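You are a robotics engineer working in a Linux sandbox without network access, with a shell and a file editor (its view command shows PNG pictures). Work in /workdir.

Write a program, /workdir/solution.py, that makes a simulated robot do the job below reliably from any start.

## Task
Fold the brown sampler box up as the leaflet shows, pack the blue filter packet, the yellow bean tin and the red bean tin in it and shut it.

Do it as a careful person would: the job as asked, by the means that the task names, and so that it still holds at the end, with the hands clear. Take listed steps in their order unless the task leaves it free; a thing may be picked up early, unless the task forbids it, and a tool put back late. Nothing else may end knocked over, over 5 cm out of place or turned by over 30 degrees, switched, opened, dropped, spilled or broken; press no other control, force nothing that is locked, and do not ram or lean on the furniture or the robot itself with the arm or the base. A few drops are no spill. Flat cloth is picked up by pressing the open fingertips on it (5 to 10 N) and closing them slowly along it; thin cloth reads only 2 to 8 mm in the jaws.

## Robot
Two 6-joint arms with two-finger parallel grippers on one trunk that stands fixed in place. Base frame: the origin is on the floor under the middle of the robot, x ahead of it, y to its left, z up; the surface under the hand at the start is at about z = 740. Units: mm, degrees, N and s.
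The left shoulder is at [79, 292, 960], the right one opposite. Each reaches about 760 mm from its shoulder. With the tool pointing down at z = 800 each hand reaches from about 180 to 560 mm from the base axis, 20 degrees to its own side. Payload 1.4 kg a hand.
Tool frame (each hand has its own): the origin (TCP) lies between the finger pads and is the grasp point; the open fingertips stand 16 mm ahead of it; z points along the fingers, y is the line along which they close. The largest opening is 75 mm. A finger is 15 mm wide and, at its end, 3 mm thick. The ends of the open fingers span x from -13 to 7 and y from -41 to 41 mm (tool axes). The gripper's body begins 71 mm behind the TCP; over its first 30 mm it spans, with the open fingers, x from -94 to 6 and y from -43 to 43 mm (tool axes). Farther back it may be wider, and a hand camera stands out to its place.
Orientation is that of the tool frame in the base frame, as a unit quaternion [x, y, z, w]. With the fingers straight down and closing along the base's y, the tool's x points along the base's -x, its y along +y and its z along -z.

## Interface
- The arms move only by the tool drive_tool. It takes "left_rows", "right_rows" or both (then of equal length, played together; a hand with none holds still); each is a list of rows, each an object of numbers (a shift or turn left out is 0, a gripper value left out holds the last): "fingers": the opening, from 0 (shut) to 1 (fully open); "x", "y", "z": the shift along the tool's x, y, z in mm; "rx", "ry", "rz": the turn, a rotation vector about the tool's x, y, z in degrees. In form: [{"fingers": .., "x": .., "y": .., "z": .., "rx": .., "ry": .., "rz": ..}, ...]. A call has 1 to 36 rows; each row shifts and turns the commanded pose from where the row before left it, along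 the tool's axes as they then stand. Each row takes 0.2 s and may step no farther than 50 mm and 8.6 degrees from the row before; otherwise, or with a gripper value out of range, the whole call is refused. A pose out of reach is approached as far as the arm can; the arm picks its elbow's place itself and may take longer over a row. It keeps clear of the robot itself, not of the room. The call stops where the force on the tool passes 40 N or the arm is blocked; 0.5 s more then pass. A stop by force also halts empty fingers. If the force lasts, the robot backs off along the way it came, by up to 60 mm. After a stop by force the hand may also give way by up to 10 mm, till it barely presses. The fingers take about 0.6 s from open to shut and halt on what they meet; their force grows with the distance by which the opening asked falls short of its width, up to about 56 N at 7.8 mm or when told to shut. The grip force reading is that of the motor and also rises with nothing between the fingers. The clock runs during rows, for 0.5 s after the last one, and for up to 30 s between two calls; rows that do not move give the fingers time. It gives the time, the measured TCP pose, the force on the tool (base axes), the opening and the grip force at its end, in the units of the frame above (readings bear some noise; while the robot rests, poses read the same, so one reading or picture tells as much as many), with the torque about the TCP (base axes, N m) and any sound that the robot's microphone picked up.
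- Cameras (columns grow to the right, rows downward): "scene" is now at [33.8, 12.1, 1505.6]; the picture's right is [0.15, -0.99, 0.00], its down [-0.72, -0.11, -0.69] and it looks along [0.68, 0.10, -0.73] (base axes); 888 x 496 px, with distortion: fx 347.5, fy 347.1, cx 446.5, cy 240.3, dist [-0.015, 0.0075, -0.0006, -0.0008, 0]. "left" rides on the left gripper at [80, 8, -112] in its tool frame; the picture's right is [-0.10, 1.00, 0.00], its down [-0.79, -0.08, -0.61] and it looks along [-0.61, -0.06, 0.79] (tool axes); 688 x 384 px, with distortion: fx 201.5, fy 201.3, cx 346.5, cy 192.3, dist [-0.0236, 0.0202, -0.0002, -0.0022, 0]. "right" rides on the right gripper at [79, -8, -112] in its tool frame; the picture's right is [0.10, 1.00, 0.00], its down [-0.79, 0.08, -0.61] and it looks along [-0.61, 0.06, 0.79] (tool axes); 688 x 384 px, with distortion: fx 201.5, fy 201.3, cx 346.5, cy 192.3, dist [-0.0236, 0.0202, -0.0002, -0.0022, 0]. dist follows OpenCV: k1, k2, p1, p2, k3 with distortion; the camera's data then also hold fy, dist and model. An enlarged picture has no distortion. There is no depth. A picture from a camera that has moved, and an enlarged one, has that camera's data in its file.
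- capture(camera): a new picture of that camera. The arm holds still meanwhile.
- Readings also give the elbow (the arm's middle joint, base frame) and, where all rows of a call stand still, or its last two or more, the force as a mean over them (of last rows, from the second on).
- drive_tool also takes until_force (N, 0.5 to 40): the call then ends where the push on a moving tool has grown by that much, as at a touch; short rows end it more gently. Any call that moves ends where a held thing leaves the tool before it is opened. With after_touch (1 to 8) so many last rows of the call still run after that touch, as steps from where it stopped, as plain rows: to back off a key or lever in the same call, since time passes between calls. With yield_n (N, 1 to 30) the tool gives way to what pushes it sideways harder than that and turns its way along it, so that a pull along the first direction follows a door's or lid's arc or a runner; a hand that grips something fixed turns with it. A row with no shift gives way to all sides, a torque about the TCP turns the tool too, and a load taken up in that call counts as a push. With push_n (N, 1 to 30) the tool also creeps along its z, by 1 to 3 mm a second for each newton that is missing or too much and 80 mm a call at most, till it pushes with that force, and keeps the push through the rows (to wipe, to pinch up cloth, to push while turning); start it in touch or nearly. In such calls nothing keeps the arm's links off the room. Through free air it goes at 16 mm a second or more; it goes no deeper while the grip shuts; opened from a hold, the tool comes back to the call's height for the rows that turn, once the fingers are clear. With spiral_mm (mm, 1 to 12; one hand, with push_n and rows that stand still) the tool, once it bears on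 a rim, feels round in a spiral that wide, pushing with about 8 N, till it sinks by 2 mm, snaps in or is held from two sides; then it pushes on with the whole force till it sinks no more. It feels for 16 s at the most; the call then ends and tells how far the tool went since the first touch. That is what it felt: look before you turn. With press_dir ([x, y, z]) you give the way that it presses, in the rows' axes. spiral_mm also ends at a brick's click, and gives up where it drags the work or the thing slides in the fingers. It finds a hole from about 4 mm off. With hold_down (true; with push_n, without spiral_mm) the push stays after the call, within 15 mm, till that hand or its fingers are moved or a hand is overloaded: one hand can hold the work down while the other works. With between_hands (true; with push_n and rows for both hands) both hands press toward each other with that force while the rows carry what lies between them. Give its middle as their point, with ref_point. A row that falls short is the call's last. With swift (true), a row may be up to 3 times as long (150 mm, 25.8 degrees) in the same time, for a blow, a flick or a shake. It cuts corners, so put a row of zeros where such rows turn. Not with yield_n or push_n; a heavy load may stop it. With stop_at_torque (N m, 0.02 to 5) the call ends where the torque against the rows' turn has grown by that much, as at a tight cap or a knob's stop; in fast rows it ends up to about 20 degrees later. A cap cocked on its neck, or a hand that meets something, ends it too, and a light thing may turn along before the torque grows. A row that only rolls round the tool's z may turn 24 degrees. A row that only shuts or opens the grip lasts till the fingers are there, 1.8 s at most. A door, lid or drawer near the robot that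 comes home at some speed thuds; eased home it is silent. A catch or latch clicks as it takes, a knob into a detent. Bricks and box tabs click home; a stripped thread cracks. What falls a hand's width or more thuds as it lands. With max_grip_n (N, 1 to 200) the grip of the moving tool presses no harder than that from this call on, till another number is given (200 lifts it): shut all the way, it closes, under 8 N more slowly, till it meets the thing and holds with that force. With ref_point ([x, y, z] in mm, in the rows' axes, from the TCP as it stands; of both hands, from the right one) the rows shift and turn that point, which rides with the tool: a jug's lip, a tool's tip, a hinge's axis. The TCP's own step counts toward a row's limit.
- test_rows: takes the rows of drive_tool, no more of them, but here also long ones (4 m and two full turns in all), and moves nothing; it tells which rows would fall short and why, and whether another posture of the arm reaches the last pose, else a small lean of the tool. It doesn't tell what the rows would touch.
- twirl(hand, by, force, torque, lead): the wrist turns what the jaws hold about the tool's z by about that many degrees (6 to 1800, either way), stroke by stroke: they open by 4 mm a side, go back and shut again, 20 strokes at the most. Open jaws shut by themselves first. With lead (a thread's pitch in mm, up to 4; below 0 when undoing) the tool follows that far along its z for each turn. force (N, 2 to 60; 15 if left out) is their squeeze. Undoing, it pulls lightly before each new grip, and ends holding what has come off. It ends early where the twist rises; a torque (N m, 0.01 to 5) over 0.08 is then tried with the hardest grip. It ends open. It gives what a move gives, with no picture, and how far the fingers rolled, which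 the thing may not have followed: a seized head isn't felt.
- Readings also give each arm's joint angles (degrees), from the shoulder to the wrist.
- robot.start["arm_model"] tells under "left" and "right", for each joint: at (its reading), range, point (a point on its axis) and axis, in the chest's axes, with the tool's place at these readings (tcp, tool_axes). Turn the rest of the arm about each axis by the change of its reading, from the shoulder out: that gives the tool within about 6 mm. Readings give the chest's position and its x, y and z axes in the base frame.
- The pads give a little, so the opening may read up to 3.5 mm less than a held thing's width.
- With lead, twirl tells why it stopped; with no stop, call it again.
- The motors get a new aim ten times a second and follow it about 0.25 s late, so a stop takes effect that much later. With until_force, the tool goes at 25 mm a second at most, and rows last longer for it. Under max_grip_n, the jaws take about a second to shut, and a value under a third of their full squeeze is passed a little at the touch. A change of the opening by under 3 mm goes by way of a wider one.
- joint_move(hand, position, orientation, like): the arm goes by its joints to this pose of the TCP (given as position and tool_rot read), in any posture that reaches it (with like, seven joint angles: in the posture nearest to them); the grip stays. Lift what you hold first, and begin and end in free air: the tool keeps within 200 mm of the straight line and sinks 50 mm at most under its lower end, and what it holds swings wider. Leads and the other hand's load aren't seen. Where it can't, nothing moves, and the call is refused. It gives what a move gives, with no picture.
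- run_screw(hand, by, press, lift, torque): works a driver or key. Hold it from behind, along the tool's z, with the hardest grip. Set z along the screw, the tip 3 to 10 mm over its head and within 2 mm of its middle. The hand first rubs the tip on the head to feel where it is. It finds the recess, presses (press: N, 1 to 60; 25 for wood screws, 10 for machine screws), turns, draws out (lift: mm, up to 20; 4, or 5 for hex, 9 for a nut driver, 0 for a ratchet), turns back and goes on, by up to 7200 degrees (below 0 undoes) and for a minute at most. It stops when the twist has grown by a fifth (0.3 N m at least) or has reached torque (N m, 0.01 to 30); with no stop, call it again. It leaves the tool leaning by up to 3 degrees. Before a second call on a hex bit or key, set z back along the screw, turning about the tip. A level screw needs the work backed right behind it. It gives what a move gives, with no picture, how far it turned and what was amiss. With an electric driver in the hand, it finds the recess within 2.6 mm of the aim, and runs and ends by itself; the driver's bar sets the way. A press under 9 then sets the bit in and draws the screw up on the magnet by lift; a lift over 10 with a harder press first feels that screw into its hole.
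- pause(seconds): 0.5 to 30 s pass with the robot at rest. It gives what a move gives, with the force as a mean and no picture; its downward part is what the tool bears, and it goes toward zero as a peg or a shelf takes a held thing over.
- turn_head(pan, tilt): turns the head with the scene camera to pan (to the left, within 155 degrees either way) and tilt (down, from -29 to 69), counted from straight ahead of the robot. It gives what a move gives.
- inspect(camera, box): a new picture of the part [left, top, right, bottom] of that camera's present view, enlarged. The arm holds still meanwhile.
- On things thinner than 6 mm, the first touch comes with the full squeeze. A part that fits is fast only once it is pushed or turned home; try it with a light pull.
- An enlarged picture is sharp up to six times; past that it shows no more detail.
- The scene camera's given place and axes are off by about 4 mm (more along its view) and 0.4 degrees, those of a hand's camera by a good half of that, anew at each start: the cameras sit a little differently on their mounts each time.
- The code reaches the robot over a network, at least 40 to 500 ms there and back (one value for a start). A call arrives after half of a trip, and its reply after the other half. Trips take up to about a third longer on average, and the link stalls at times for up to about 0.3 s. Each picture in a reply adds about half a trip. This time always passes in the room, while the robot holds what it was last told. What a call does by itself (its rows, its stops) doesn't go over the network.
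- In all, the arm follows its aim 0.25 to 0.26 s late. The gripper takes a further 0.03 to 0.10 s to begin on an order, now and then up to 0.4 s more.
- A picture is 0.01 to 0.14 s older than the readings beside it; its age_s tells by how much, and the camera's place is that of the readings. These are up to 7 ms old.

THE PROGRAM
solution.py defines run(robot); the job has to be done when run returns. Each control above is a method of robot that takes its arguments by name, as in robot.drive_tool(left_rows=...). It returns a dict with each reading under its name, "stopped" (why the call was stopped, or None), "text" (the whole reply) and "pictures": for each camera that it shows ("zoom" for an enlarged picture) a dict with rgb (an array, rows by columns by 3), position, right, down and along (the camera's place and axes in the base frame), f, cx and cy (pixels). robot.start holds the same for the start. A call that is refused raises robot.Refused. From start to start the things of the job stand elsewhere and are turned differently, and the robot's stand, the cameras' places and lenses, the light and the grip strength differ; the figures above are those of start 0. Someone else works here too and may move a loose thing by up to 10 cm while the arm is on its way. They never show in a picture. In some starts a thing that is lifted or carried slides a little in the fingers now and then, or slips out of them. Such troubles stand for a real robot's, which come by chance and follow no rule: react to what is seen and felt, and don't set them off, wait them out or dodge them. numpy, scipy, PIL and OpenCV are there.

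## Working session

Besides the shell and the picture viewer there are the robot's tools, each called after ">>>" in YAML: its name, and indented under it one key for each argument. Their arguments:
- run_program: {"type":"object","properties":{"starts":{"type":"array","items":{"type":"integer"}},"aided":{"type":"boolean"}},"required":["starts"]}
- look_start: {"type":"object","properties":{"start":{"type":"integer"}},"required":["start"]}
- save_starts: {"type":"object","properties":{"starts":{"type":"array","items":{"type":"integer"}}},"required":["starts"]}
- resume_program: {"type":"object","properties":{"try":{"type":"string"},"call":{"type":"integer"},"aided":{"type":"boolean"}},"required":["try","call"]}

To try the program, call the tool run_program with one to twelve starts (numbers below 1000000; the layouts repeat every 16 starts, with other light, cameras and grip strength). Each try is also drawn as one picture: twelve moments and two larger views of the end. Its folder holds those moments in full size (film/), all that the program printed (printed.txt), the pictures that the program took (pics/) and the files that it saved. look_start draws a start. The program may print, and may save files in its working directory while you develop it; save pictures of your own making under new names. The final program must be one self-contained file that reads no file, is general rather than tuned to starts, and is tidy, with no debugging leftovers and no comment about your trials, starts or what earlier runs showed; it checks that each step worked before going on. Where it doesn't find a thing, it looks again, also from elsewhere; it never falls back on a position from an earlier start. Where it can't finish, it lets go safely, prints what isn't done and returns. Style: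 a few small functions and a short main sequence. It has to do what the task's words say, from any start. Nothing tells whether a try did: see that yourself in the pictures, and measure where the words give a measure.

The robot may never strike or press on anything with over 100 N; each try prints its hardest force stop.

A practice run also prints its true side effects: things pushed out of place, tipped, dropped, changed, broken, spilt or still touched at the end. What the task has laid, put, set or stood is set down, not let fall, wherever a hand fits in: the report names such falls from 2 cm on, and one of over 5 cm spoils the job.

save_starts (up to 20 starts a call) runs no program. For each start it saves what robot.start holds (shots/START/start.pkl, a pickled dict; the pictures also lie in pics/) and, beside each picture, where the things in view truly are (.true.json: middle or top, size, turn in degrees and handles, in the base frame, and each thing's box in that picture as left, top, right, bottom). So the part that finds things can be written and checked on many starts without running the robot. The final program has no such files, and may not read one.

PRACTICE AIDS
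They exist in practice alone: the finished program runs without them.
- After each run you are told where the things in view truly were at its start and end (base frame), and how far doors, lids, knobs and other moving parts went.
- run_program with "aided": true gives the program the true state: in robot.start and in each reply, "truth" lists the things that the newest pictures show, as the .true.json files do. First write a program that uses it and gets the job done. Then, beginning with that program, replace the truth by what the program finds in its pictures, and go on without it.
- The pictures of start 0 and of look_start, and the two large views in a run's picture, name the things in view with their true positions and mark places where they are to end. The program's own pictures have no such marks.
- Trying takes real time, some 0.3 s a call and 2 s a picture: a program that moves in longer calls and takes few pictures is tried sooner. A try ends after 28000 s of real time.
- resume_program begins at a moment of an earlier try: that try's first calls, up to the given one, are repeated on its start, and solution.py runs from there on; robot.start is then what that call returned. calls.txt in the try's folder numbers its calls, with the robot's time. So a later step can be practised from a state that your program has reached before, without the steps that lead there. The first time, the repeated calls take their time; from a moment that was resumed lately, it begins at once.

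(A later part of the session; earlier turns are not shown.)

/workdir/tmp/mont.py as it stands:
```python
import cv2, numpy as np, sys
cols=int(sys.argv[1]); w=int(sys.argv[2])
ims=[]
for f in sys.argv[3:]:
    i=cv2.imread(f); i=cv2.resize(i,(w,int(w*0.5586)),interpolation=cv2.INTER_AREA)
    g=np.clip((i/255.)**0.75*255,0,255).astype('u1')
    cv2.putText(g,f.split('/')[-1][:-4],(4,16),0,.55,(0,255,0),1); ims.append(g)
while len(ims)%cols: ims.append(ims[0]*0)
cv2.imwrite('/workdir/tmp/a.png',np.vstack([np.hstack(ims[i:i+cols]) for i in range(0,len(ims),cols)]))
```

```bash
cd /workdir; for s in 0 12 6; do echo == $s; awk '/STEP folding the near wall/{f=1} /STEP folding the far wall/{exit} f&&(/hold/||/TEXT/||/fold:/||/REFUSED/)' runs/052_start$s/log.txt | cut -c1-215 | sed 's/  */ /g'; done; grep -h "TEXT" runs/052_start*/log.txt | grep -v heard | sed 's/^[0-9]* *//; s/[0-9]\+/N/g' | cut -c1-150 | sort | uniq -c | sort -rn | head -20
```

```text
== 0
126 .fold:11 r tip [-83.8 -55.9 31.5] e [ 2.7 -0.9 1.1] 0.8 F [1 0 2] w 2.1 g 56.0
130 .hold:9 l tip [42.4 50.6 13.6] e [-2.6 1.3 0.6] 0.3 F [-5 3 1] w 0.0 g 42.9
131 .hold:10 l tip [44.8 48.8 5.9] e [-0.2 -0.4 1.9] 0.2 F [-3 1 1] w 0.0 g 43.0
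132 .hold:10 l tip [44.6 49.3 5. ] e [-0.4 -0. 3. ] 0.1 F [-1 0 2] w 0.0 g 43.2
133 .hold:10 l tip [44.6 48.9 4.5] e [-0.4 -0.3 4.5] 0.2 F [-1 1 4] w 0.0 g 43.1
134 .hold:10 l tip [45.2 47.6 5. ] e [ 0.2 -1.7 6.9] 0.6 F [-2 1 5] w 0.0 g 42.9
135 .hold:10 l tip [44.7 47.5 4.6] e [-0.3 -1.8 8.5] 0.5 F [-6 4 8] w 0.0 g 42.6
136 .hold:10 l tip [44.7 48.6 5.9] e [-0.3 -0.7 1.4] 0.4 F [ 0 0 24] w 0.0 g 43.2
137 TEXT ['stopped in row 1 (left hand): the force on the tool passed its limit at 40 N (the readings are from after the stop); the commanded pose is now the measured one']
138 .fold:15 r tip [-87.6 -56.1 37.8] e [-1.1 -1.1 -1.6] 0.4 F [-1 1 -2] w 28.0 g 0.2
139 .fold:17 r tip [-35.6 -52.9 20.7] e [ 4.7 2.1 -0.9] 1.0 F [-2 0 10] w 28.4 g 1.5
141 .fold:20 r tip [-85.9 -52.7 97.1] e [ 0.6 2.3 -2.3] 0.8 F [ 0 0 -2] w 28.3 g 0.0
== 12
125 .fold:11 r tip [-84. -56. 32.6] e [ 2.5 -1. 2.2] 0.7 F [ 0 -1 2] w 2.3 g 30.3
129 TEXT ['left hand out of reach, approached as far as the arm can: row 4 (row 4: the arm would meet the other arm; short by 24.0 mm and 0.0 degrees)']
130 .hold:9 l tip [43.9 50.7 11. ] e [-1.1 1.5 -2.1] 0.5 F [-5 4 2] w 0.0 g 44.9
131 .hold:10 l tip [44.2 49.2 2.8] e [-0.8 -0. -1.2] 0.5 F [-4 3 2] w 0.0 g 45.2
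132 .hold:10 l tip [44.2 48.2 2.7] e [-0.8 -1.1 0.7] 0.5 F [-5 3 5] w 0.0 g 45.2
133 .hold:10 l tip [45.7 48.1 3.6] e [ 0.7 -1.1 3.6] 0.3 F [-2 1 6] w 0.0 g 45.4
134 .hold:10 l tip [44.1 48.8 4.2] e [-0.9 -0.4 0.6] 0.6 F [-1 1 26] w 0.0 g 44.9
135 .fold:15 r tip [-90.8 -57.8 39.2] e [-4.3 -2.8 -0.2] 0.8 F [-2 1 -2] w 28.5 g 0.8
136 .fold:17 r tip [-37.3 -54.2 25.3] e [3. 0.8 3.7] 0.6 F [-3 0 17] w 28.7 g 1.3
138 .fold:20 r tip [-87.2 -54.5 97.8] e [-0.7 0.5 -1.6] 0.2 F [ 1 0 -2] w 28.2 g 0.0
== 6
128 .fold:11 r tip [-83.3 -55.1 32.2] e [ 3.2 -0.1 1.8] 0.8 F [1 0 1] w 2.3 g 52.1
132 .hold:9 l tip [43.5 49.2 12.8] e [-1.5 -0.1 -0.2] 0.6 F [-5 4 2] w 0.1 g 39.6
133 .hold:10 l tip [44.6 48.1 5.2] e [-0.4 -1.2 1.2] 0.3 F [-2 2 2] w 0.1 g 39.8
134 .hold:10 l tip [44.5 48.4 3.7] e [-0.5 -0.9 1.7] 0.3 F [-1 0 1] w 0.1 g 40.1
135 .hold:10 l tip [44.9 48.7 1.9] e [-0.1 -0.6 1.9] 0.4 F [0 0 2] w 0.1 g 39.8
136 .hold:10 l tip [45.1 48.3 0.7] e [ 0.1 -1. 2.7] 0.3 F [0 0 4] w 0.1 g 39.7
137 .hold:10 l tip [44.5 47.9 0.8] e [-0.5 -1.3 4.8] 0.5 F [-5 3 6] w 0.1 g 40.2
138 .hold:10 l tip [44.3 48.7 2.6] e [-0.7 -0.5 1.8] 0.5 F [ 1 1 24] w 0.1 g 39.8
139 .fold:15 r tip [-92.1 -56.9 37.9] e [-5.6 -1.9 -1.5] 1.4 F [-1 -1 -2] w 28.0 g 0.8
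140 .fold:17 r tip [-37.9 -54.7 24.9] e [2.4 0.3 3.3] 0.5 F [-2 2 18] w 28.4 g 1.9
142 .fold:20 r tip [-86.7 -54.6 99.3] e [-0.2 0.4 -0.1] 0.2 F [ 0 -1 -2] w 28.0 g 0.1
     15 TEXT ['stopped in row N (right hand): the force on the tool passed its limit at N N (the readings are from after the stop); the commanded pose is now 
     10 TEXT ['stopped in row N (left hand): the held thing left the tool; the commanded pose is now the measured one']
      7 TEXT ['stopped in row N (left hand): the force on the tool passed its limit at N N (the readings are from after the stop); the commanded pose is now t
      6 TEXT ['stopped in row N (right hand): the held thing left the tool; the commanded pose is now the measured one']
      4 TEXT ['left hand out of reach, approached as far as the arm can: row N (row N: the arm would meet the other arm; short by N.N mm and N.N degrees)']
```

```bash
cd /workdir; python3 - <<'E'
import pickle,numpy as np
np.set_printoptions(precision=1,suppress=True)
for s,a,b in((0,127,144),(2,126,143),(12,126,141)):
    for r in pickle.load(open(f"runs/052_start{s}/rec.pkl","rb")):
        if a<=r["n"]<=b and r["cam"]!="scene":
            L=r["arms"]["left"]["reading"];print(s,r["n"],r["tag"],np.array(L["left_position"]),np.array(L["left_ft_force"]),r["arms"]["left"]["goal"][:3,3],r["box"][:2,3])
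E
sed -n 134,141p runs/052_start0/calls.txt | cut -c1-260; grep -n "left hand): the force" runs/052_start*/log.txt | cut -c1-110 | grep TEXT
```

```text
0 127 ('fold', ('near wall',)) [ 254.   481.9 1008.7] [-0.7 -1.   0.6] [ 250.  480. 1006.] [427.8 -97.3]
0 142 ('fold', ('near wall',)) [474.3 -38.6 751.1] [ 0.7  1.2 25.6] [477.1 -41.2 757.6] [430.7 -98.5]
2 127 ('fold', ('near wall',)) [ 251.2  486.1 1010.4] [-0.2 -0.6  0.6] [ 250.  480. 1006.] [402.6 -95.2]
2 141 ('fold', ('near wall',)) [446.1 -38.3 756.8] [ 0.3 -0.1 23.5] [450.5 -37.2 756.5] [405.6 -95.7]
12 126 ('fold', ('near wall',)) [ 249.2  493.6 1010.4] [0.6 0.3 0.2] [ 250.  480. 1006.] [415.2 -93.7]
12 139 ('fold', ('near wall',)) [458.6 -42.9 761.9] [-0.5  1.  25. ] [462.6 -35.2 756.7] [418.2 -94.2]
134 230.2 s drive_tool
135 231.1 s drive_tool
136 232.7 s drive_tool
137 233.8 s drive_tool
138 235.0 s drive_tool
139 237.6 s drive_tool
140 253.4 s pause
141 255.8 s drive_tool
runs/052_start0/log.txt:109:137   TEXT ['stopped in row 1 (left hand): the force on the tool passed its limit 
runs/052_start0/log.txt:263:311   TEXT ['stopped in row 6 (left hand): the force on the tool passed its limit 
runs/052_start2/log.txt:108:136   TEXT ['stopped in row 1 (left hand): the force on the tool passed its limit 
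runs/052_start2/log.txt:260:308   TEXT ['stopped in row 3 (left hand): the force on the tool passed its limit 
runs/052_start6/log.txt:451:529   TEXT ['stopped in row 5 (left hand): the force on the tool passed its limit 
runs/052_start9/log.txt:330:388   TEXT ['stopped in row 1 (left hand): the force on the tool passed its limit 
runs/052_start9/log.txt:349:412   TEXT ['stopped in row 1 (left hand): the force on the tool passed its limit 
```

```bash
cd /workdir; awk '/STEP locking the front wall 0/{f=1} /STEP locking the front wall 2/{exit} f&&(/roll_front|raise_front|SEE|TEXT/)' runs/052_start8/log.txt | cut -c1-110 | sed 's/_front//; s/  */ /g' | head -28; python3 - <<'E'
import pickle
for r in pickle.load(open("/workdir/runs/052_start8/rec.pkl","rb")):
    if r["tag"] and r["tag"][0]=="roll_front": print(r["n"],r["cam"])
E
ls runs/052_start8/pics | tail -8
```

```text
306 SEE l nw=86 fw=86 nfe=87 ffe=81 nbe=-8 fbe=-13 T=6 I=12 | [ 422.8 -115.3] -1 moved [-0. 0. -0.]
307 .roll:7 l tip [ 0.3 214. 7.2] e [ 0.3 0.4 -0.1] 0.4 F [-1 1 3] w 0.0 g 42.1
308 .roll:8 l tip [ -0.6 214.3 -1.4] e [-0.6 0.7 -0.7] 0.5 F [-2 1 2] w 0.0 g 42.1
309 .roll:8 l tip [ 0.1 213.7 -2.6] e [0.1 0.1 0.1] 0.2 F [-2 1 3] w 0.0 g 42.3
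310 .roll:8 l tip [ -0.1 213.4 -2.7] e [-0.1 -0.2 2. ] 0.4 F [-2 1 4] w 0.0 g 42.0
311 .roll:8 l tip [ -0.1 212.4 -2.5] e [-0.1 -1.1 4.2] 1.0 F [-3 2 6] w 0.0 g 41.7
312 .raise:7 l tip [ -1.4 177.6 44.6] e [-1.4 2.1 -4.9] 0.9 F [ 0 -1 -2] w 0.0 g 42.0
313 .raise:11 l tip [-0.8 98.2 52.7] e [-0.8 3.2 -2.6] 0.9 F [-4 3 2] w 20.0 g 0.1
314 .raise:13 l tip [-0.3 90.8 52.4] e [-0.3 4.7 -0.9] 1.1 F [-2 10 10] w 19.9 g 0.0
315 .raise:14 l tip [-0.6 90.1 51.9] e [-0.6 -1.1 -0.4] 0.8 F [1 3 3] w 19.9 g 0.3
316 .roll:11 l tip [ 1. 90.4 49.9] e [1. 2.1 1.7] 0.8 F [ 0 5 16] w 20.2 g 3.1
317 .roll:12 l tip [-0.2 88.7 42.7] e [-0.2 2.2 2.1] 0.7 F [-1 5 17] w 21.1 g 3.1
318 .roll:13 l tip [ 0.9 78.4 43.3] e [ 0.9 2.6 21.9] 1.0 F [-3 6 24] w 37.8 g 0.1
319 .roll:15 l tip [ 3.6 66.6 37.9] e [ 3.6 -15.9 24.6] 4.2 F [-2 1 24] w 23.0 g 0.7
320 .roll:16 l tip [ 2.7 60.1 35.7] e [ 2.7 -27.9 20.5] 6.4 F [-2 -3 18] w 12.0 g 2.4
321 .roll:17 l tip [ 1. 88.7 17.7] e [1. 0.7 2.4] 0.6 F [0 2 3] w 0.0 g 41.9
322 .roll:18 l tip [-4.7 93.7 7.5] e [-4.7 5.7 -4.7] 1.4 F [-4 4 2] w 0.0 g 42.4
323 .roll:19 l tip [ -4.4 102.7 15.1] e [-4.4 14.7 -3.1] 3.4 F [-3 6 0] w 27.7 g 0.1
324 .roll:20 l tip [ 0.3 94.3 90.2] e [ 0.3 3.3 -3. ] 1.1 F [ 3 -1 0] w 44.9 g 0.0
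326 SEE l nw=35 fw=35 nfe=102 ffe=102 nbe=-3 fbe=-3 F=96 T=7 I=13 | [ 422.8 -115.8] -1 moved [ 0. -0.5 -0. 
329 SEE l nw=35 fw=35 nfe=90 ffe=89 nbe=-3 fbe=-3 F=74 T=8 I=14 | [ 422.8 -115.6] -1 moved [-0. 0.2 0.1]
330 .roll:7 l tip [ -0.8 213.4 7.3] e [-0.8 -0.1 0. ] 0.1 F [-2 1 2] w 0.1 g 40.6
331 .roll:8 l tip [ -0.7 213.5 -0.8] e [-0.7 -0. -0.1] 0.2 F [-2 1 1] w 0.1 g 40.6
332 .roll:8 l tip [ -0.7 213.5 -2.7] e [-0.7 -0. 0. ] 0.3 F [-3 1 3] w 0.1 g 40.4
333 .roll:8 l tip [ -1.7 212.6 -2.5] e [-1.7 -1. 2.2] 0.7 F [-3 1 4] w 0.1 g 39.7
334 .roll:8 l tip [ -0.8 212.4 -1.9] e [-0.8 -1.2 4.8] 1.0 F [-1 2 6] w 0.1 g 40.9
335 .raise_again:4 l tip [-0.4 83.9 56.4] e [-0.4 -1.9 1.8] 1.1 F [-5 3 1] w 23.8 g 0.1
336 .raise_again:5 l tip [ 1.4 83.2 59. ] e [ 1.4 -2.9 1.3] 0.7 F [-2 2 0] w 22.0 g 0.1
325 left
326 scene
346 left
347 scene
367 left
368 scene
388 left
389 scene
412_zoom.json
412_zoom.png
415_left.json
415_left.png
433_left.json
433_left.png
434_zoom.json
434_zoom.png
```

```bash
cd /workdir; ls runs/052_start8/pics/*.png | sed 's/.*\///' | awk -F_ '$1>=295 && $1<=352' | tr '\n' ' '; P=runs/052_start8/pics; python3 tmp/mont.py 2 680 $(ls $P/*.png | awk -F/ '{split($NF,a,"_"); if(a[1]>=303&&a[1]<=328) print}' | head -4)
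```

```text
300_right.png 301_zoom.png 311_left.png 320_left.png 321_zoom.png 323_left.png 332_left.png 333_zoom.png 335_left.png 344_left.png 345_zoom.png 347_left.png 
```

View /workdir/tmp/a.png

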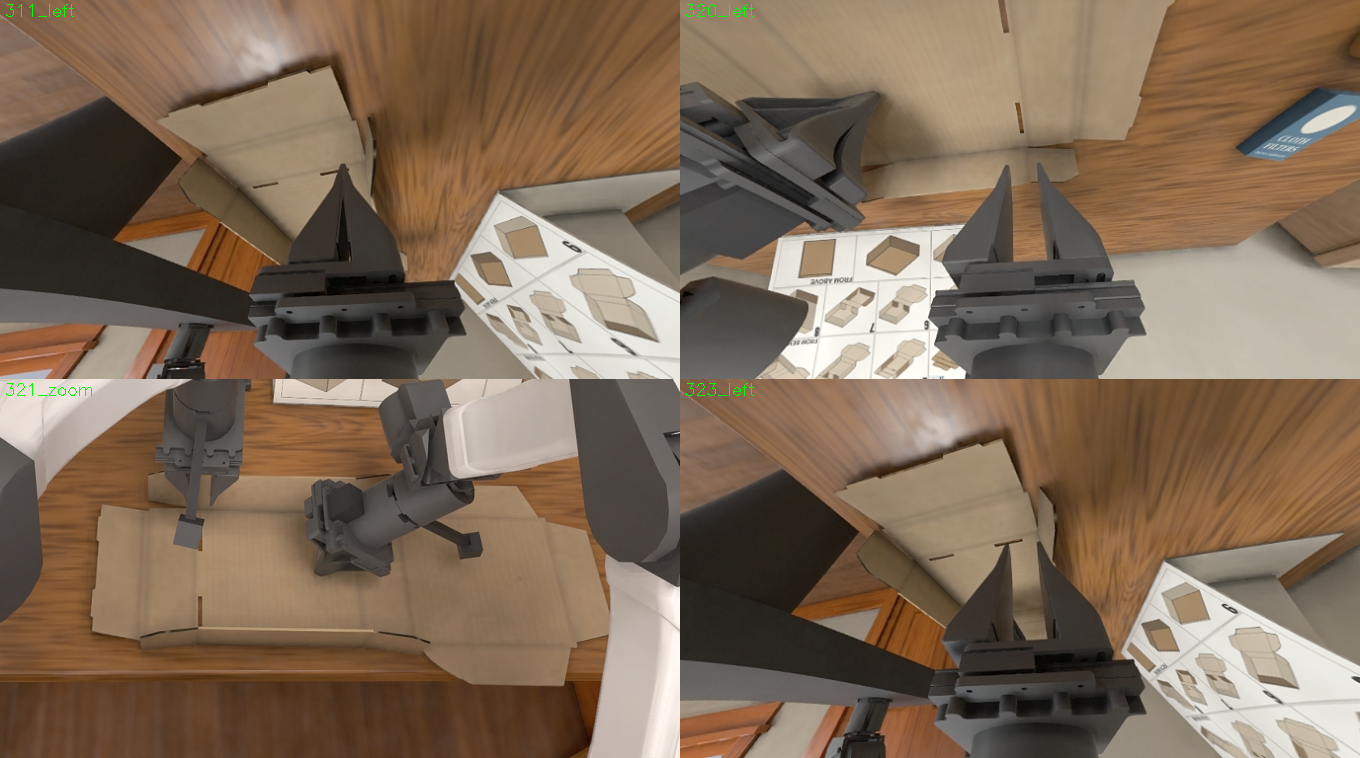

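```bash
cd /workdir; P=runs/052_start8/pics; python3 tmp/mont.py 2 680 $(ls $P/*.png | awk -F/ '{split($NF,a,"_"); if(a[1]>=344&&a[1]<=372) print}' | head -4)
```

```text
(no output)
```

View /workdir/tmp/a.png

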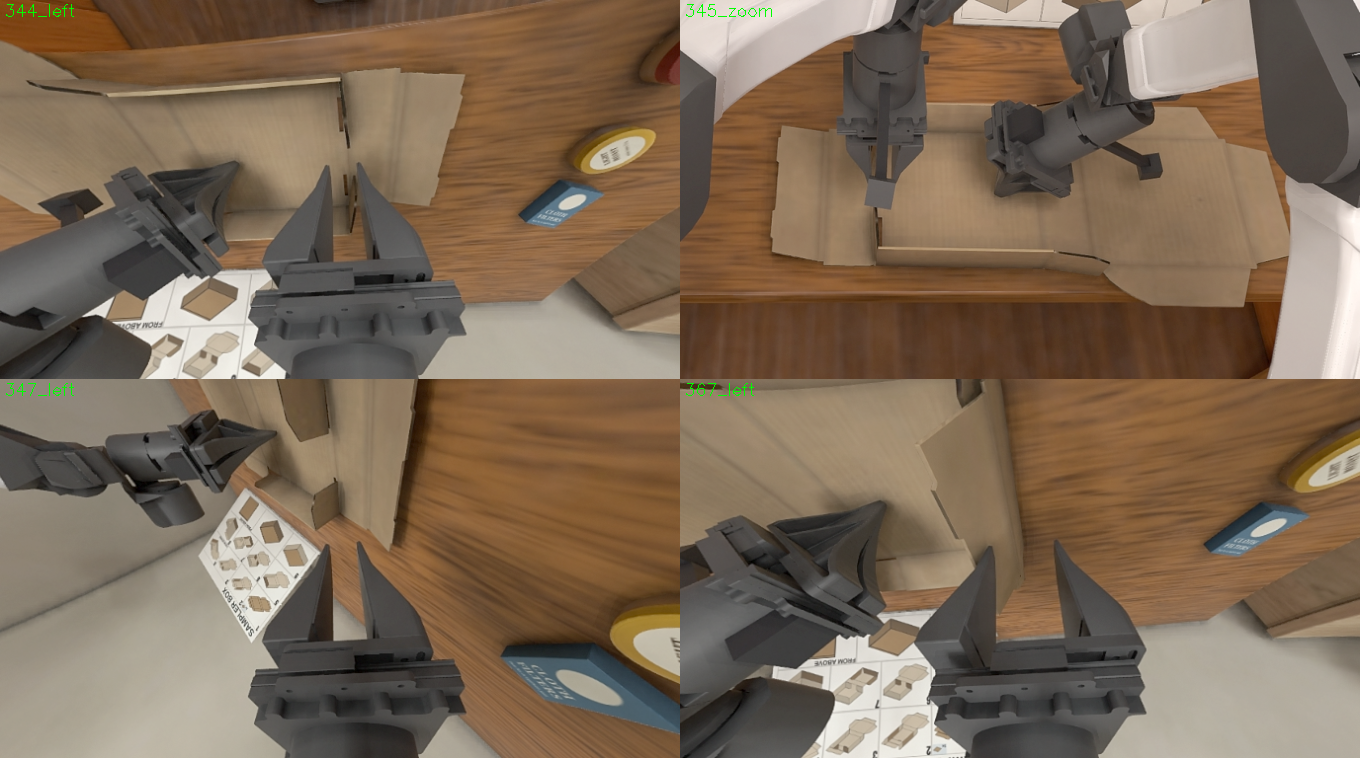

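```bash
cd /workdir; for s in 11 9 14; do echo == $s; awk '/STEP shutting/{f=1} f&&(/shut_lid|SEE|TEXT|push_lid/)' runs/052_start$s/log.txt | sed 's/nw=.*nwi=/nwi=/; s/F=.* I=[0-9]* //; s/|.*moved/ mv/; s/  */ /g' | cut -c1-120 | sed -n 3,22p; done
```

```text
== 11
650 .push_lid:7 r tip [ -2.7 -25.9 178.4] e [-2.7 -1.8 -1.1] 0.6 F [-6 -4 -1] w 0.0 g 45.4
652 SEE l nwi=90 fwi=95 B=90 L=27 flap=81 mv [0.1 0. 0.1]
653 .shut_lid:6 r tip [ 0.3 30.3 128.4] e [0.3 0.4 0.1] 3.3 F [2 0 1] w 0.0 g 45.6
655 SEE l nwi=90 fwi=95 B=90 L=58 flap=93 mv [-0. 0. 0.]
658 .shut_lid:12 r tip [ 2.2 41.5 104.4] e [ 2.2 0.5 -1.2] 2.6 F [6 4 0] w 0.0 g 45.3
659 .shut_lid:13 l tip [-0.8 79.8 86.8] e [-0.8 -0.4 -0.1] 0.3 F [2 0 1] w 0.0 g 45.0
661 SEE l nwi=90 fwi=95 B=88 L=72 flap=90 mv [ 1. 1.8 -0.5]
662 .shut_lid:15 l tip [-0. 74.9 74. ] e [-0. -2.6 3.2] 0.5 F [2 1 0] w 0.0 g 45.0
662 .shut_lid:15 r tip [-0.7 44.8 83. ] e [-0.7 -2.7 -0.8] 1.5 F [ 0 -1 2] w 0.0 g 45.4
664 SEE l nwi=90 fwi=95 B=87 L=82 flap=92 mv [-0. -2.2 -0. ]
665 .shut_lid:18 l tip [ 0.7 149.1 118.9] e [-0.1 -0.6 -1.9] 0.3 F [ 1 -2 -2] w 0.0 g 45.3
667 SEE l nwi=90 fwi=95 B=87 L=82 flap=92 mv [0. 0. 0.]
668 .shut_lid:22 r tip [ 0. 45.4 51. ] e [ 0. -5.1 -4.9] 0.9 F [5 3 6] w 0.0 g 45.9
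670 SEE l nwi=90 fwi=95 B=88 L=94 flap=86 mv [-0.2 -0.6 -0.3]
672 .shut_lid:25 r tip [ 1. 49.4 125.6] e [ 1. -1.1 -0.3] 4.9 F [6 4 0] w 0.0 g 45.3
674 SEE r nwi=90 fwi=95 B=88 L=94 flap=85 mv [-0.2 0. 0. ]
677 SEE l nwi=90 fwi=95 B=88 L=94 flap=85 mv [ 0. 0. -0.]
== 9
586 SEE l nwi=90 fwi=93 B=90 L=27 flap=77 mv [ 0. -0. 0.]
587 .shut_lid:6 r tip [ -1.8 29.8 128.7] e [-1.8 -0.1 0.4] 0.5 F [-5 -4 0] w 0.2 g 43.3
589 SEE l nwi=90 fwi=93 B=90 L=56 flap=86 mv [ 0. -0. 0.]
592 .shut_lid:12 r tip [ -0.6 41.4 106.5] e [-0.6 0.4 0.9] 0.2 F [ 0 -1 2] w 0.2 g 43.4
593 .shut_lid:13 l tip [-1.3 79.9 88.8] e [-1.3 -0.2 2. ] 0.5 F [-3 2 0] w 0.0 g 41.9
595 SEE l nwi=90 fwi=93 B=90 L=67 flap=89 mv [-0. -0.2 0. ]
596 .shut_lid:15 l tip [-1.6 77.7 73.3] e [-1.6 0.2 2.5] 0.3 F [0 4 2] w 0.0 g 41.5
596 .shut_lid:15 r tip [-0.3 45. 89.6] e [-0.3 -2.5 5.9] 0.3 F [-3 -4 9] w 0.2 g 43.4
598 SEE l nwi=90 fwi=93 B=89 L=76 flap=92 mv [-0. -0.2 -0.2]
599 .shut_lid:18 l tip [ 3. 148. 118.4] e [-0.9 0.5 -2.4] 0.4 F [ 3 0 -2] w 0.0 g 42.3
601 SEE l nwi=90 fwi=93 B=89 L=76 flap=92 mv [0. 0. 0.]
602 .shut_lid:22 r tip [ 0.2 46.4 85.9] e [ 0.2 -4.1 30. ] 1.5 F [ 1 -10 36] w 0.2 g 43.7
604 SEE l nwi=90 fwi=93 B=90 L=75 flap=94 mv [0. 0.2 0.2]
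606 .shut_lid:25 r tip [ -1. 49.2 123.9] e [-1. -1.3 -2. ] 0.5 F [-4 -3 -1] w 0.2 g 43.4
608 SEE r nwi=90 fwi=93 B=87 L=65 flap=77 mv [-0.5 2.2 -0.2]
611 SEE l nwi=90 fwi=93 B=87 L=65 flap=77 mv [ 0. 0. -0.]
== 14
577 SEE l nwi=91 fwi=91 B=90 L=28 flap=78 mv [0. 0. 0.]
578 .shut_lid:6 r tip [ -0.1 30.5 129.3] e [-0.1 0.6 1. ] 0.3 F [1 1 1] w 0.0 g 37.8
580 SEE l nwi=91 fwi=91 B=90 L=58 flap=88 mv [0. 0. 0.]
583 .shut_lid:12 r tip [ 0.2 41. 106. ] e [ 0.2 -0. 0.3] 0.4 F [-2 -2 0] w 0.0 g 38.1
584 .shut_lid:13 l tip [-2. 80.3 86.8] e [-2. 0.2 -0. ] 0.5 F [-4 2 0] w 0.0 g 36.9
586 SEE l nwi=91 fwi=91 B=90 L=68 flap=89 mv [0. 0. 0.]
587 .shut_lid:15 l tip [-1.3 77.3 74.7] e [-1.3 -0.2 3.9] 0.4 F [1 2 4] w 0.0 g 36.7
587 .shut_lid:15 r tip [ 0.7 42.2 90.7] e [ 0.7 -5.3 7. ] 0.6 F [-1 -7 11] w 0.0 g 38.2
589 SEE l nwi=91 fwi=91 B=86 L=78 flap=89 mv [-0. -0.4 -0.2]
590 .shut_lid:18 l tip [ 1.2 149. 118.4] e [-0.3 1.2 -2.4] 0.6 F [ 0 0 -2] w 0.0 g 37.1
592 SEE l nwi=91 fwi=91 B=87 L=77 flap=90 mv [0. 0.2 0.2]
593 TEXT ['stopped in row 6 (right hand): the force on the tool passed its limit at 43 N (the readings are from after th
593 .shut_lid:22 r tip [-1.6 48. 87.4] e [0. 0. 0.] 0.0 F [-1 -2 8] w 0.0 g 0.6
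600 SEE r nwi=91 fwi=91 B=47 L=43 flap=70 mv [0. 0. 0.]
```

```bash
cd /workdir; sed -n 440,458p runs/052_start6/log.txt | cut -c1-170 | sed 's/  */ /g'; echo; grep -B7 -A3 "TROUBLE the red" runs/052_start11/log.txt | cut -c1-170 | sed 's/  */ /g'; echo; grep -B6 -A2 "TROUBLE the blue" runs/052_start11/log.txt | cut -c1-170 | sed 's/  */ /g';  grep -B6 -A2 "TROUBLE the yel" runs/052_start8/log.txt | cut -c1-170 | sed 's/  */ /g'
```

```text
518 GOOD blue filter packet [500. 274. 19.]
519 .pick:15 l tip [113.6 236.7 7. ] e [1.2 0.5 2. ] 0.3 F [1 0 1] w 75.0 g 0.0
520 .pick:16 l tip [113.5 236.8 6.2] e [1. 0.6 1.2] 0.2 F [-1 0 2] w 51.0 g 17.2
521 .pick:17 l tip [112. 237. 32.8] e [-0.5 0.7 -2.2] 0.1 F [ 0 0 -2] w 51.0 g 17.6
522 .put:3 l tip [-34. 29.7 77.4] e [-1. -0.3 1.6] 0.5 F [-1 0 0] w 51.0 g 17.4
523 .put:5 l tip [-33. 28.1 15.4] e [-0. -1.9 9.6] 0.4 F [-5 3 21] w 51.0 g 17.7
524 .put:7 l tip [-33.3 29.7 86.5] e [-0.3 -0.3 -1.3] 0.3 F [ 0 1 -2] w 62.1 g 0.1
525 GOOD blue filter packet [354. 66. 90.]
525 STEP packing the yellow bean tin 0 t 922 real 1671 cpu 33
527 .pick:8 l tip [-69.1 235.6 74.6] e [ 0.6 -0. -0.4] 0.1 F [ 0 -1 0] w 75.0 g 0.1
528 GOOD yellow bean tin [319. 270. 104.]
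529 TEXT ['stopped in row 5 (left hand): the force on the tool passed its limit at 47 N (the readings are from after the stop); the commanded pose is now the measured o
529 .pick:15 l tip [-69.4 235.5 17.1] e [0. 0. 0.] 0.0 F [ 1 -1 4] w 74.9 g 0.1
529 TROUBLE stopped in row 5 (left hand): the force on the tool passed its limit at 47 N (the readings are from after the stop); the commanded pose is now the mea
530 .back_off:8 l tip [-76.3 224.4 75.2] e [-1. -1.5 0.3] 0.4 F [ 0 0 -1] w 75.0 g 0.0
531 .travel:3 l tip [-76. 225. 110.8] e [-0.7 -0.8 0.8] 0.4 F [ 1 0 -2] w 75.0 g 0.1
533 GOODS {'blue filter packet': array([354., 66., 90.]), 'yellow bean tin': array([271., 300., 105.]), 'red bean tin': array([ 412., 273., -139.])}
535 SEE r nw=89 fw=91 nfe=90 ffe=90 nbe=85 fbe=90 nwi=81 fwi=81 F=90 T=82 I=97 B=39 flap=77 | [392.6 35.6] 1 moved [0. 0. 0.]
535 STEP packing the yellow bean tin 1 t 933 real 1692 cpu 33

615 GOOD yellow bean tin [463. 72. -75.]
615 STEP packing the red bean tin 0 t 1234 real 1976 cpu 35
617 .pick:8 l tip [-68.9 235.6 74. ] e [-0.7 -0.4 -1. ] 0.3 F [ 2 -1 0] w 74.6 g 0.0
618 GOOD red bean tin [351. 279. -82.]
619 .pick:15 l tip [-68.8 235.2 6.1] e [-0.6 -0.8 1.1] 0.3 F [ 0 -1 2] w 74.6 g 0.0
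620 .pick:16 l tip [-68.1 235.8 5.2] e [ 0.1 -0.2 0.2] 0.2 F [1 0 0] w 0.0 g 0.1
621 .pick:17 l tip [-68.6 235.7 34.1] e [-0.4 -0.2 -0.9] 0.2 F [ 1 -1 -2] w 0.0 g 0.1
621 TROUBLE the red bean tin is not in the fingers
622 .back_off:8 l tip [-74.4 225.2 91.7] e [-1.9 -0.4 -1.2] 0.5 F [ 0 0 -2] w 19.9 g 0.0
623 .travel:3 l tip [-73.1 225.5 109.3] e [-0.6 -0.2 -0.7] 0.3 F [-1 0 -2] w 19.9 g 0.1
625 GOODS {'blue filter packet': array([387., 73., 91.]), 'yellow bean tin': array([463., 72., -75.]), 'red bean tin': array([372., 216., -89.])}

69 STEP setting the blue filter packet aside 1 t 140 real 234 cpu 19
71 .pick:8 l tip [165.7 237.3 74.6] e [ 0.1 -0.7 -0.4] 0.3 F [-6 1 -1] w 74.8 g 0.0
72 GOOD blue filter packet [719. 216. 125.]
73 .pick:15 l tip [163.8 237.2 13.7] e [-1.9 -0.5 1.7] 0.3 F [-3 0 1] w 74.8 g 0.1
74 .pick:16 l tip [166.6 240.5 15.6] e [0.9 2.8 3.6] 0.8 F [-4 0 0] w 0.0 g 0.0
75 .pick:17 l tip [165.5 238.7 38.6] e [-0.2 0.9 -3.4] 0.4 F [-4 0 -1] w 0.0 g 0.0
75 TROUBLE the blue filter packet is not in the fingers
76 .back_off:8 l tip [150.3 222.4 88.9] e [ 2.3 -0.5 -2.2] 0.6 F [ 8 0 -1] w 20.0 g 0.0
77 .travel:3 l tip [148.1 222.5 105.9] e [ 0.1 -0.3 -4.1] 0.4 F [ 0 0 -2] w 20.0 g 0.2
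64 STEP setting the yellow bean tin aside 0 t 100 real 200 cpu 18
66 .pick:8 l tip [-100.2 315.1 76.3] e [1.7 0.4 1.3] 0.6 F [-4 -2 -1] w 74.8 g 0.1
67 GOOD yellow bean tin [ 563. 219. -133.]
68 .pick:15 l tip [-102.3 314.3 7. ] e [-0.6 -0.5 2. ] 0.4 F [0 0 2] w 74.8 g 0.1
69 .pick:16 l tip [-102. 314.1 5.7] e [-0.3 -0.6 0.7] 0.2 F [1 0 0] w 0.3 g 0.1
70 .pick:17 l tip [-102.1 314. 32.5] e [-0.4 -0.8 -2.5] 0.4 F [ 0 1 -4] w 0.3 g 0.0
70 TROUBLE the yellow bean tin is not in the fingers
71 .back_off:8 l tip [-111.5 308.7 89.9] e [ 0.4 -1.4 -2.9] 0.2 F [ 3 1 -2] w 20.0 g 0.1
72 .travel:3 l tip [-111.1 309.6 107.1] e [ 0.8 -0.5 -2.9] 0.2 F [-1 0 -1] w 20.0 g 0.0
```

```bash
cd /workdir; for s in 0 3 6 9 11 12 14; do awk '/STEP packing/{f=1} f&&/put:5/' runs/052_start$s/log.txt | sed 's/.*tip//; s/  */ /g; s/ g .*//' | tr '\n' '|' ; echo; done | cut -c1-230
```

```text
 [-34.1 30.4 10. ] e [-1.1 0.4 4.2] 0.4 F [-3 3 7] w 51.3| [41.2 28.5 8.1] e [-1.8 0.5 2.3] 0.3 F [-1 0 2] w 52.9| [ 1. -40.6 11.1] e [ 1. -0.6 5.3] 0.5 F [ 2 -1 7] w 53.2|
 [-33.3 28.5 12.8] e [-0.3 -1.5 7. ] 0.4 F [-4 2 15] w 51.5| [43.1 28.1 10.7] e [0.1 0.1 4.9] 0.4 F [-3 3 9] w 52.9| [ -0.4 -41. 10.6] e [-0.4 -1. 4.8] 0.4 F [-3 3 10] w 53.2|
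 [-33. 28.1 15.4] e [-0. -1.9 9.6] 0.4 F [-5 3 21] w 51.0| [42.8 27.6 7.2] e [-0.2 -0.4 1.4] 0.2 F [1 1 4] w 52.8| [ -1.3 -40.7 11. ] e [-1.3 -0.7 5.2] 0.4 F [-2 1 7] w 52.8|
 [-33.6 29.8 8.7] e [-0.6 -0.2 2.9] 0.2 F [-1 2 6] w 51.6| [42.3 27.6 7.3] e [-0.7 -0.4 1.5] 0.2 F [-1 0 2] w 53.3| [ 0.1 -40.6 8.6] e [ 0.1 -0.6 2.8] 0.2 F [-1 1 5] w 53.1|
 [-32.5 28.4 12.6] e [ 0.5 -1.6 6.8] 0.5 F [-3 2 13] w 51.5| [41.7 27.1 11. ] e [-1.3 -0.9 5.2] 0.4 F [-2 2 6] w 53.0| [ -1.9 -39. 10.1] e [-1.9 1. 4.3] 0.1 F [-4 3 6] w 52.9|
 [-33.1 29.8 11.8] e [-0.1 -0.2 6. ] 0.7 F [-2 2 10] w 51.1| [41.8 27. 8.9] e [-1.2 -1. 3.1] 0.6 F [-1 -1 5] w 53.4| [ -0.7 -38.7 8.5] e [-0.7 1.3 2.7] 0.5 F [0 1 3] w 53.7|
 [-32.5 28.2 13.9] e [ 0.5 -1.8 8.1] 0.4 F [-2 1 15] w 51.2| [41.2 27.7 7.4] e [-1.8 -0.3 1.6] 0.6 F [0 0 2] w 53.0| [ -0.5 -41.5 9.9] e [-0.5 -1.5 4.1] 0.2 F [1 0 6] w 53.5|
```

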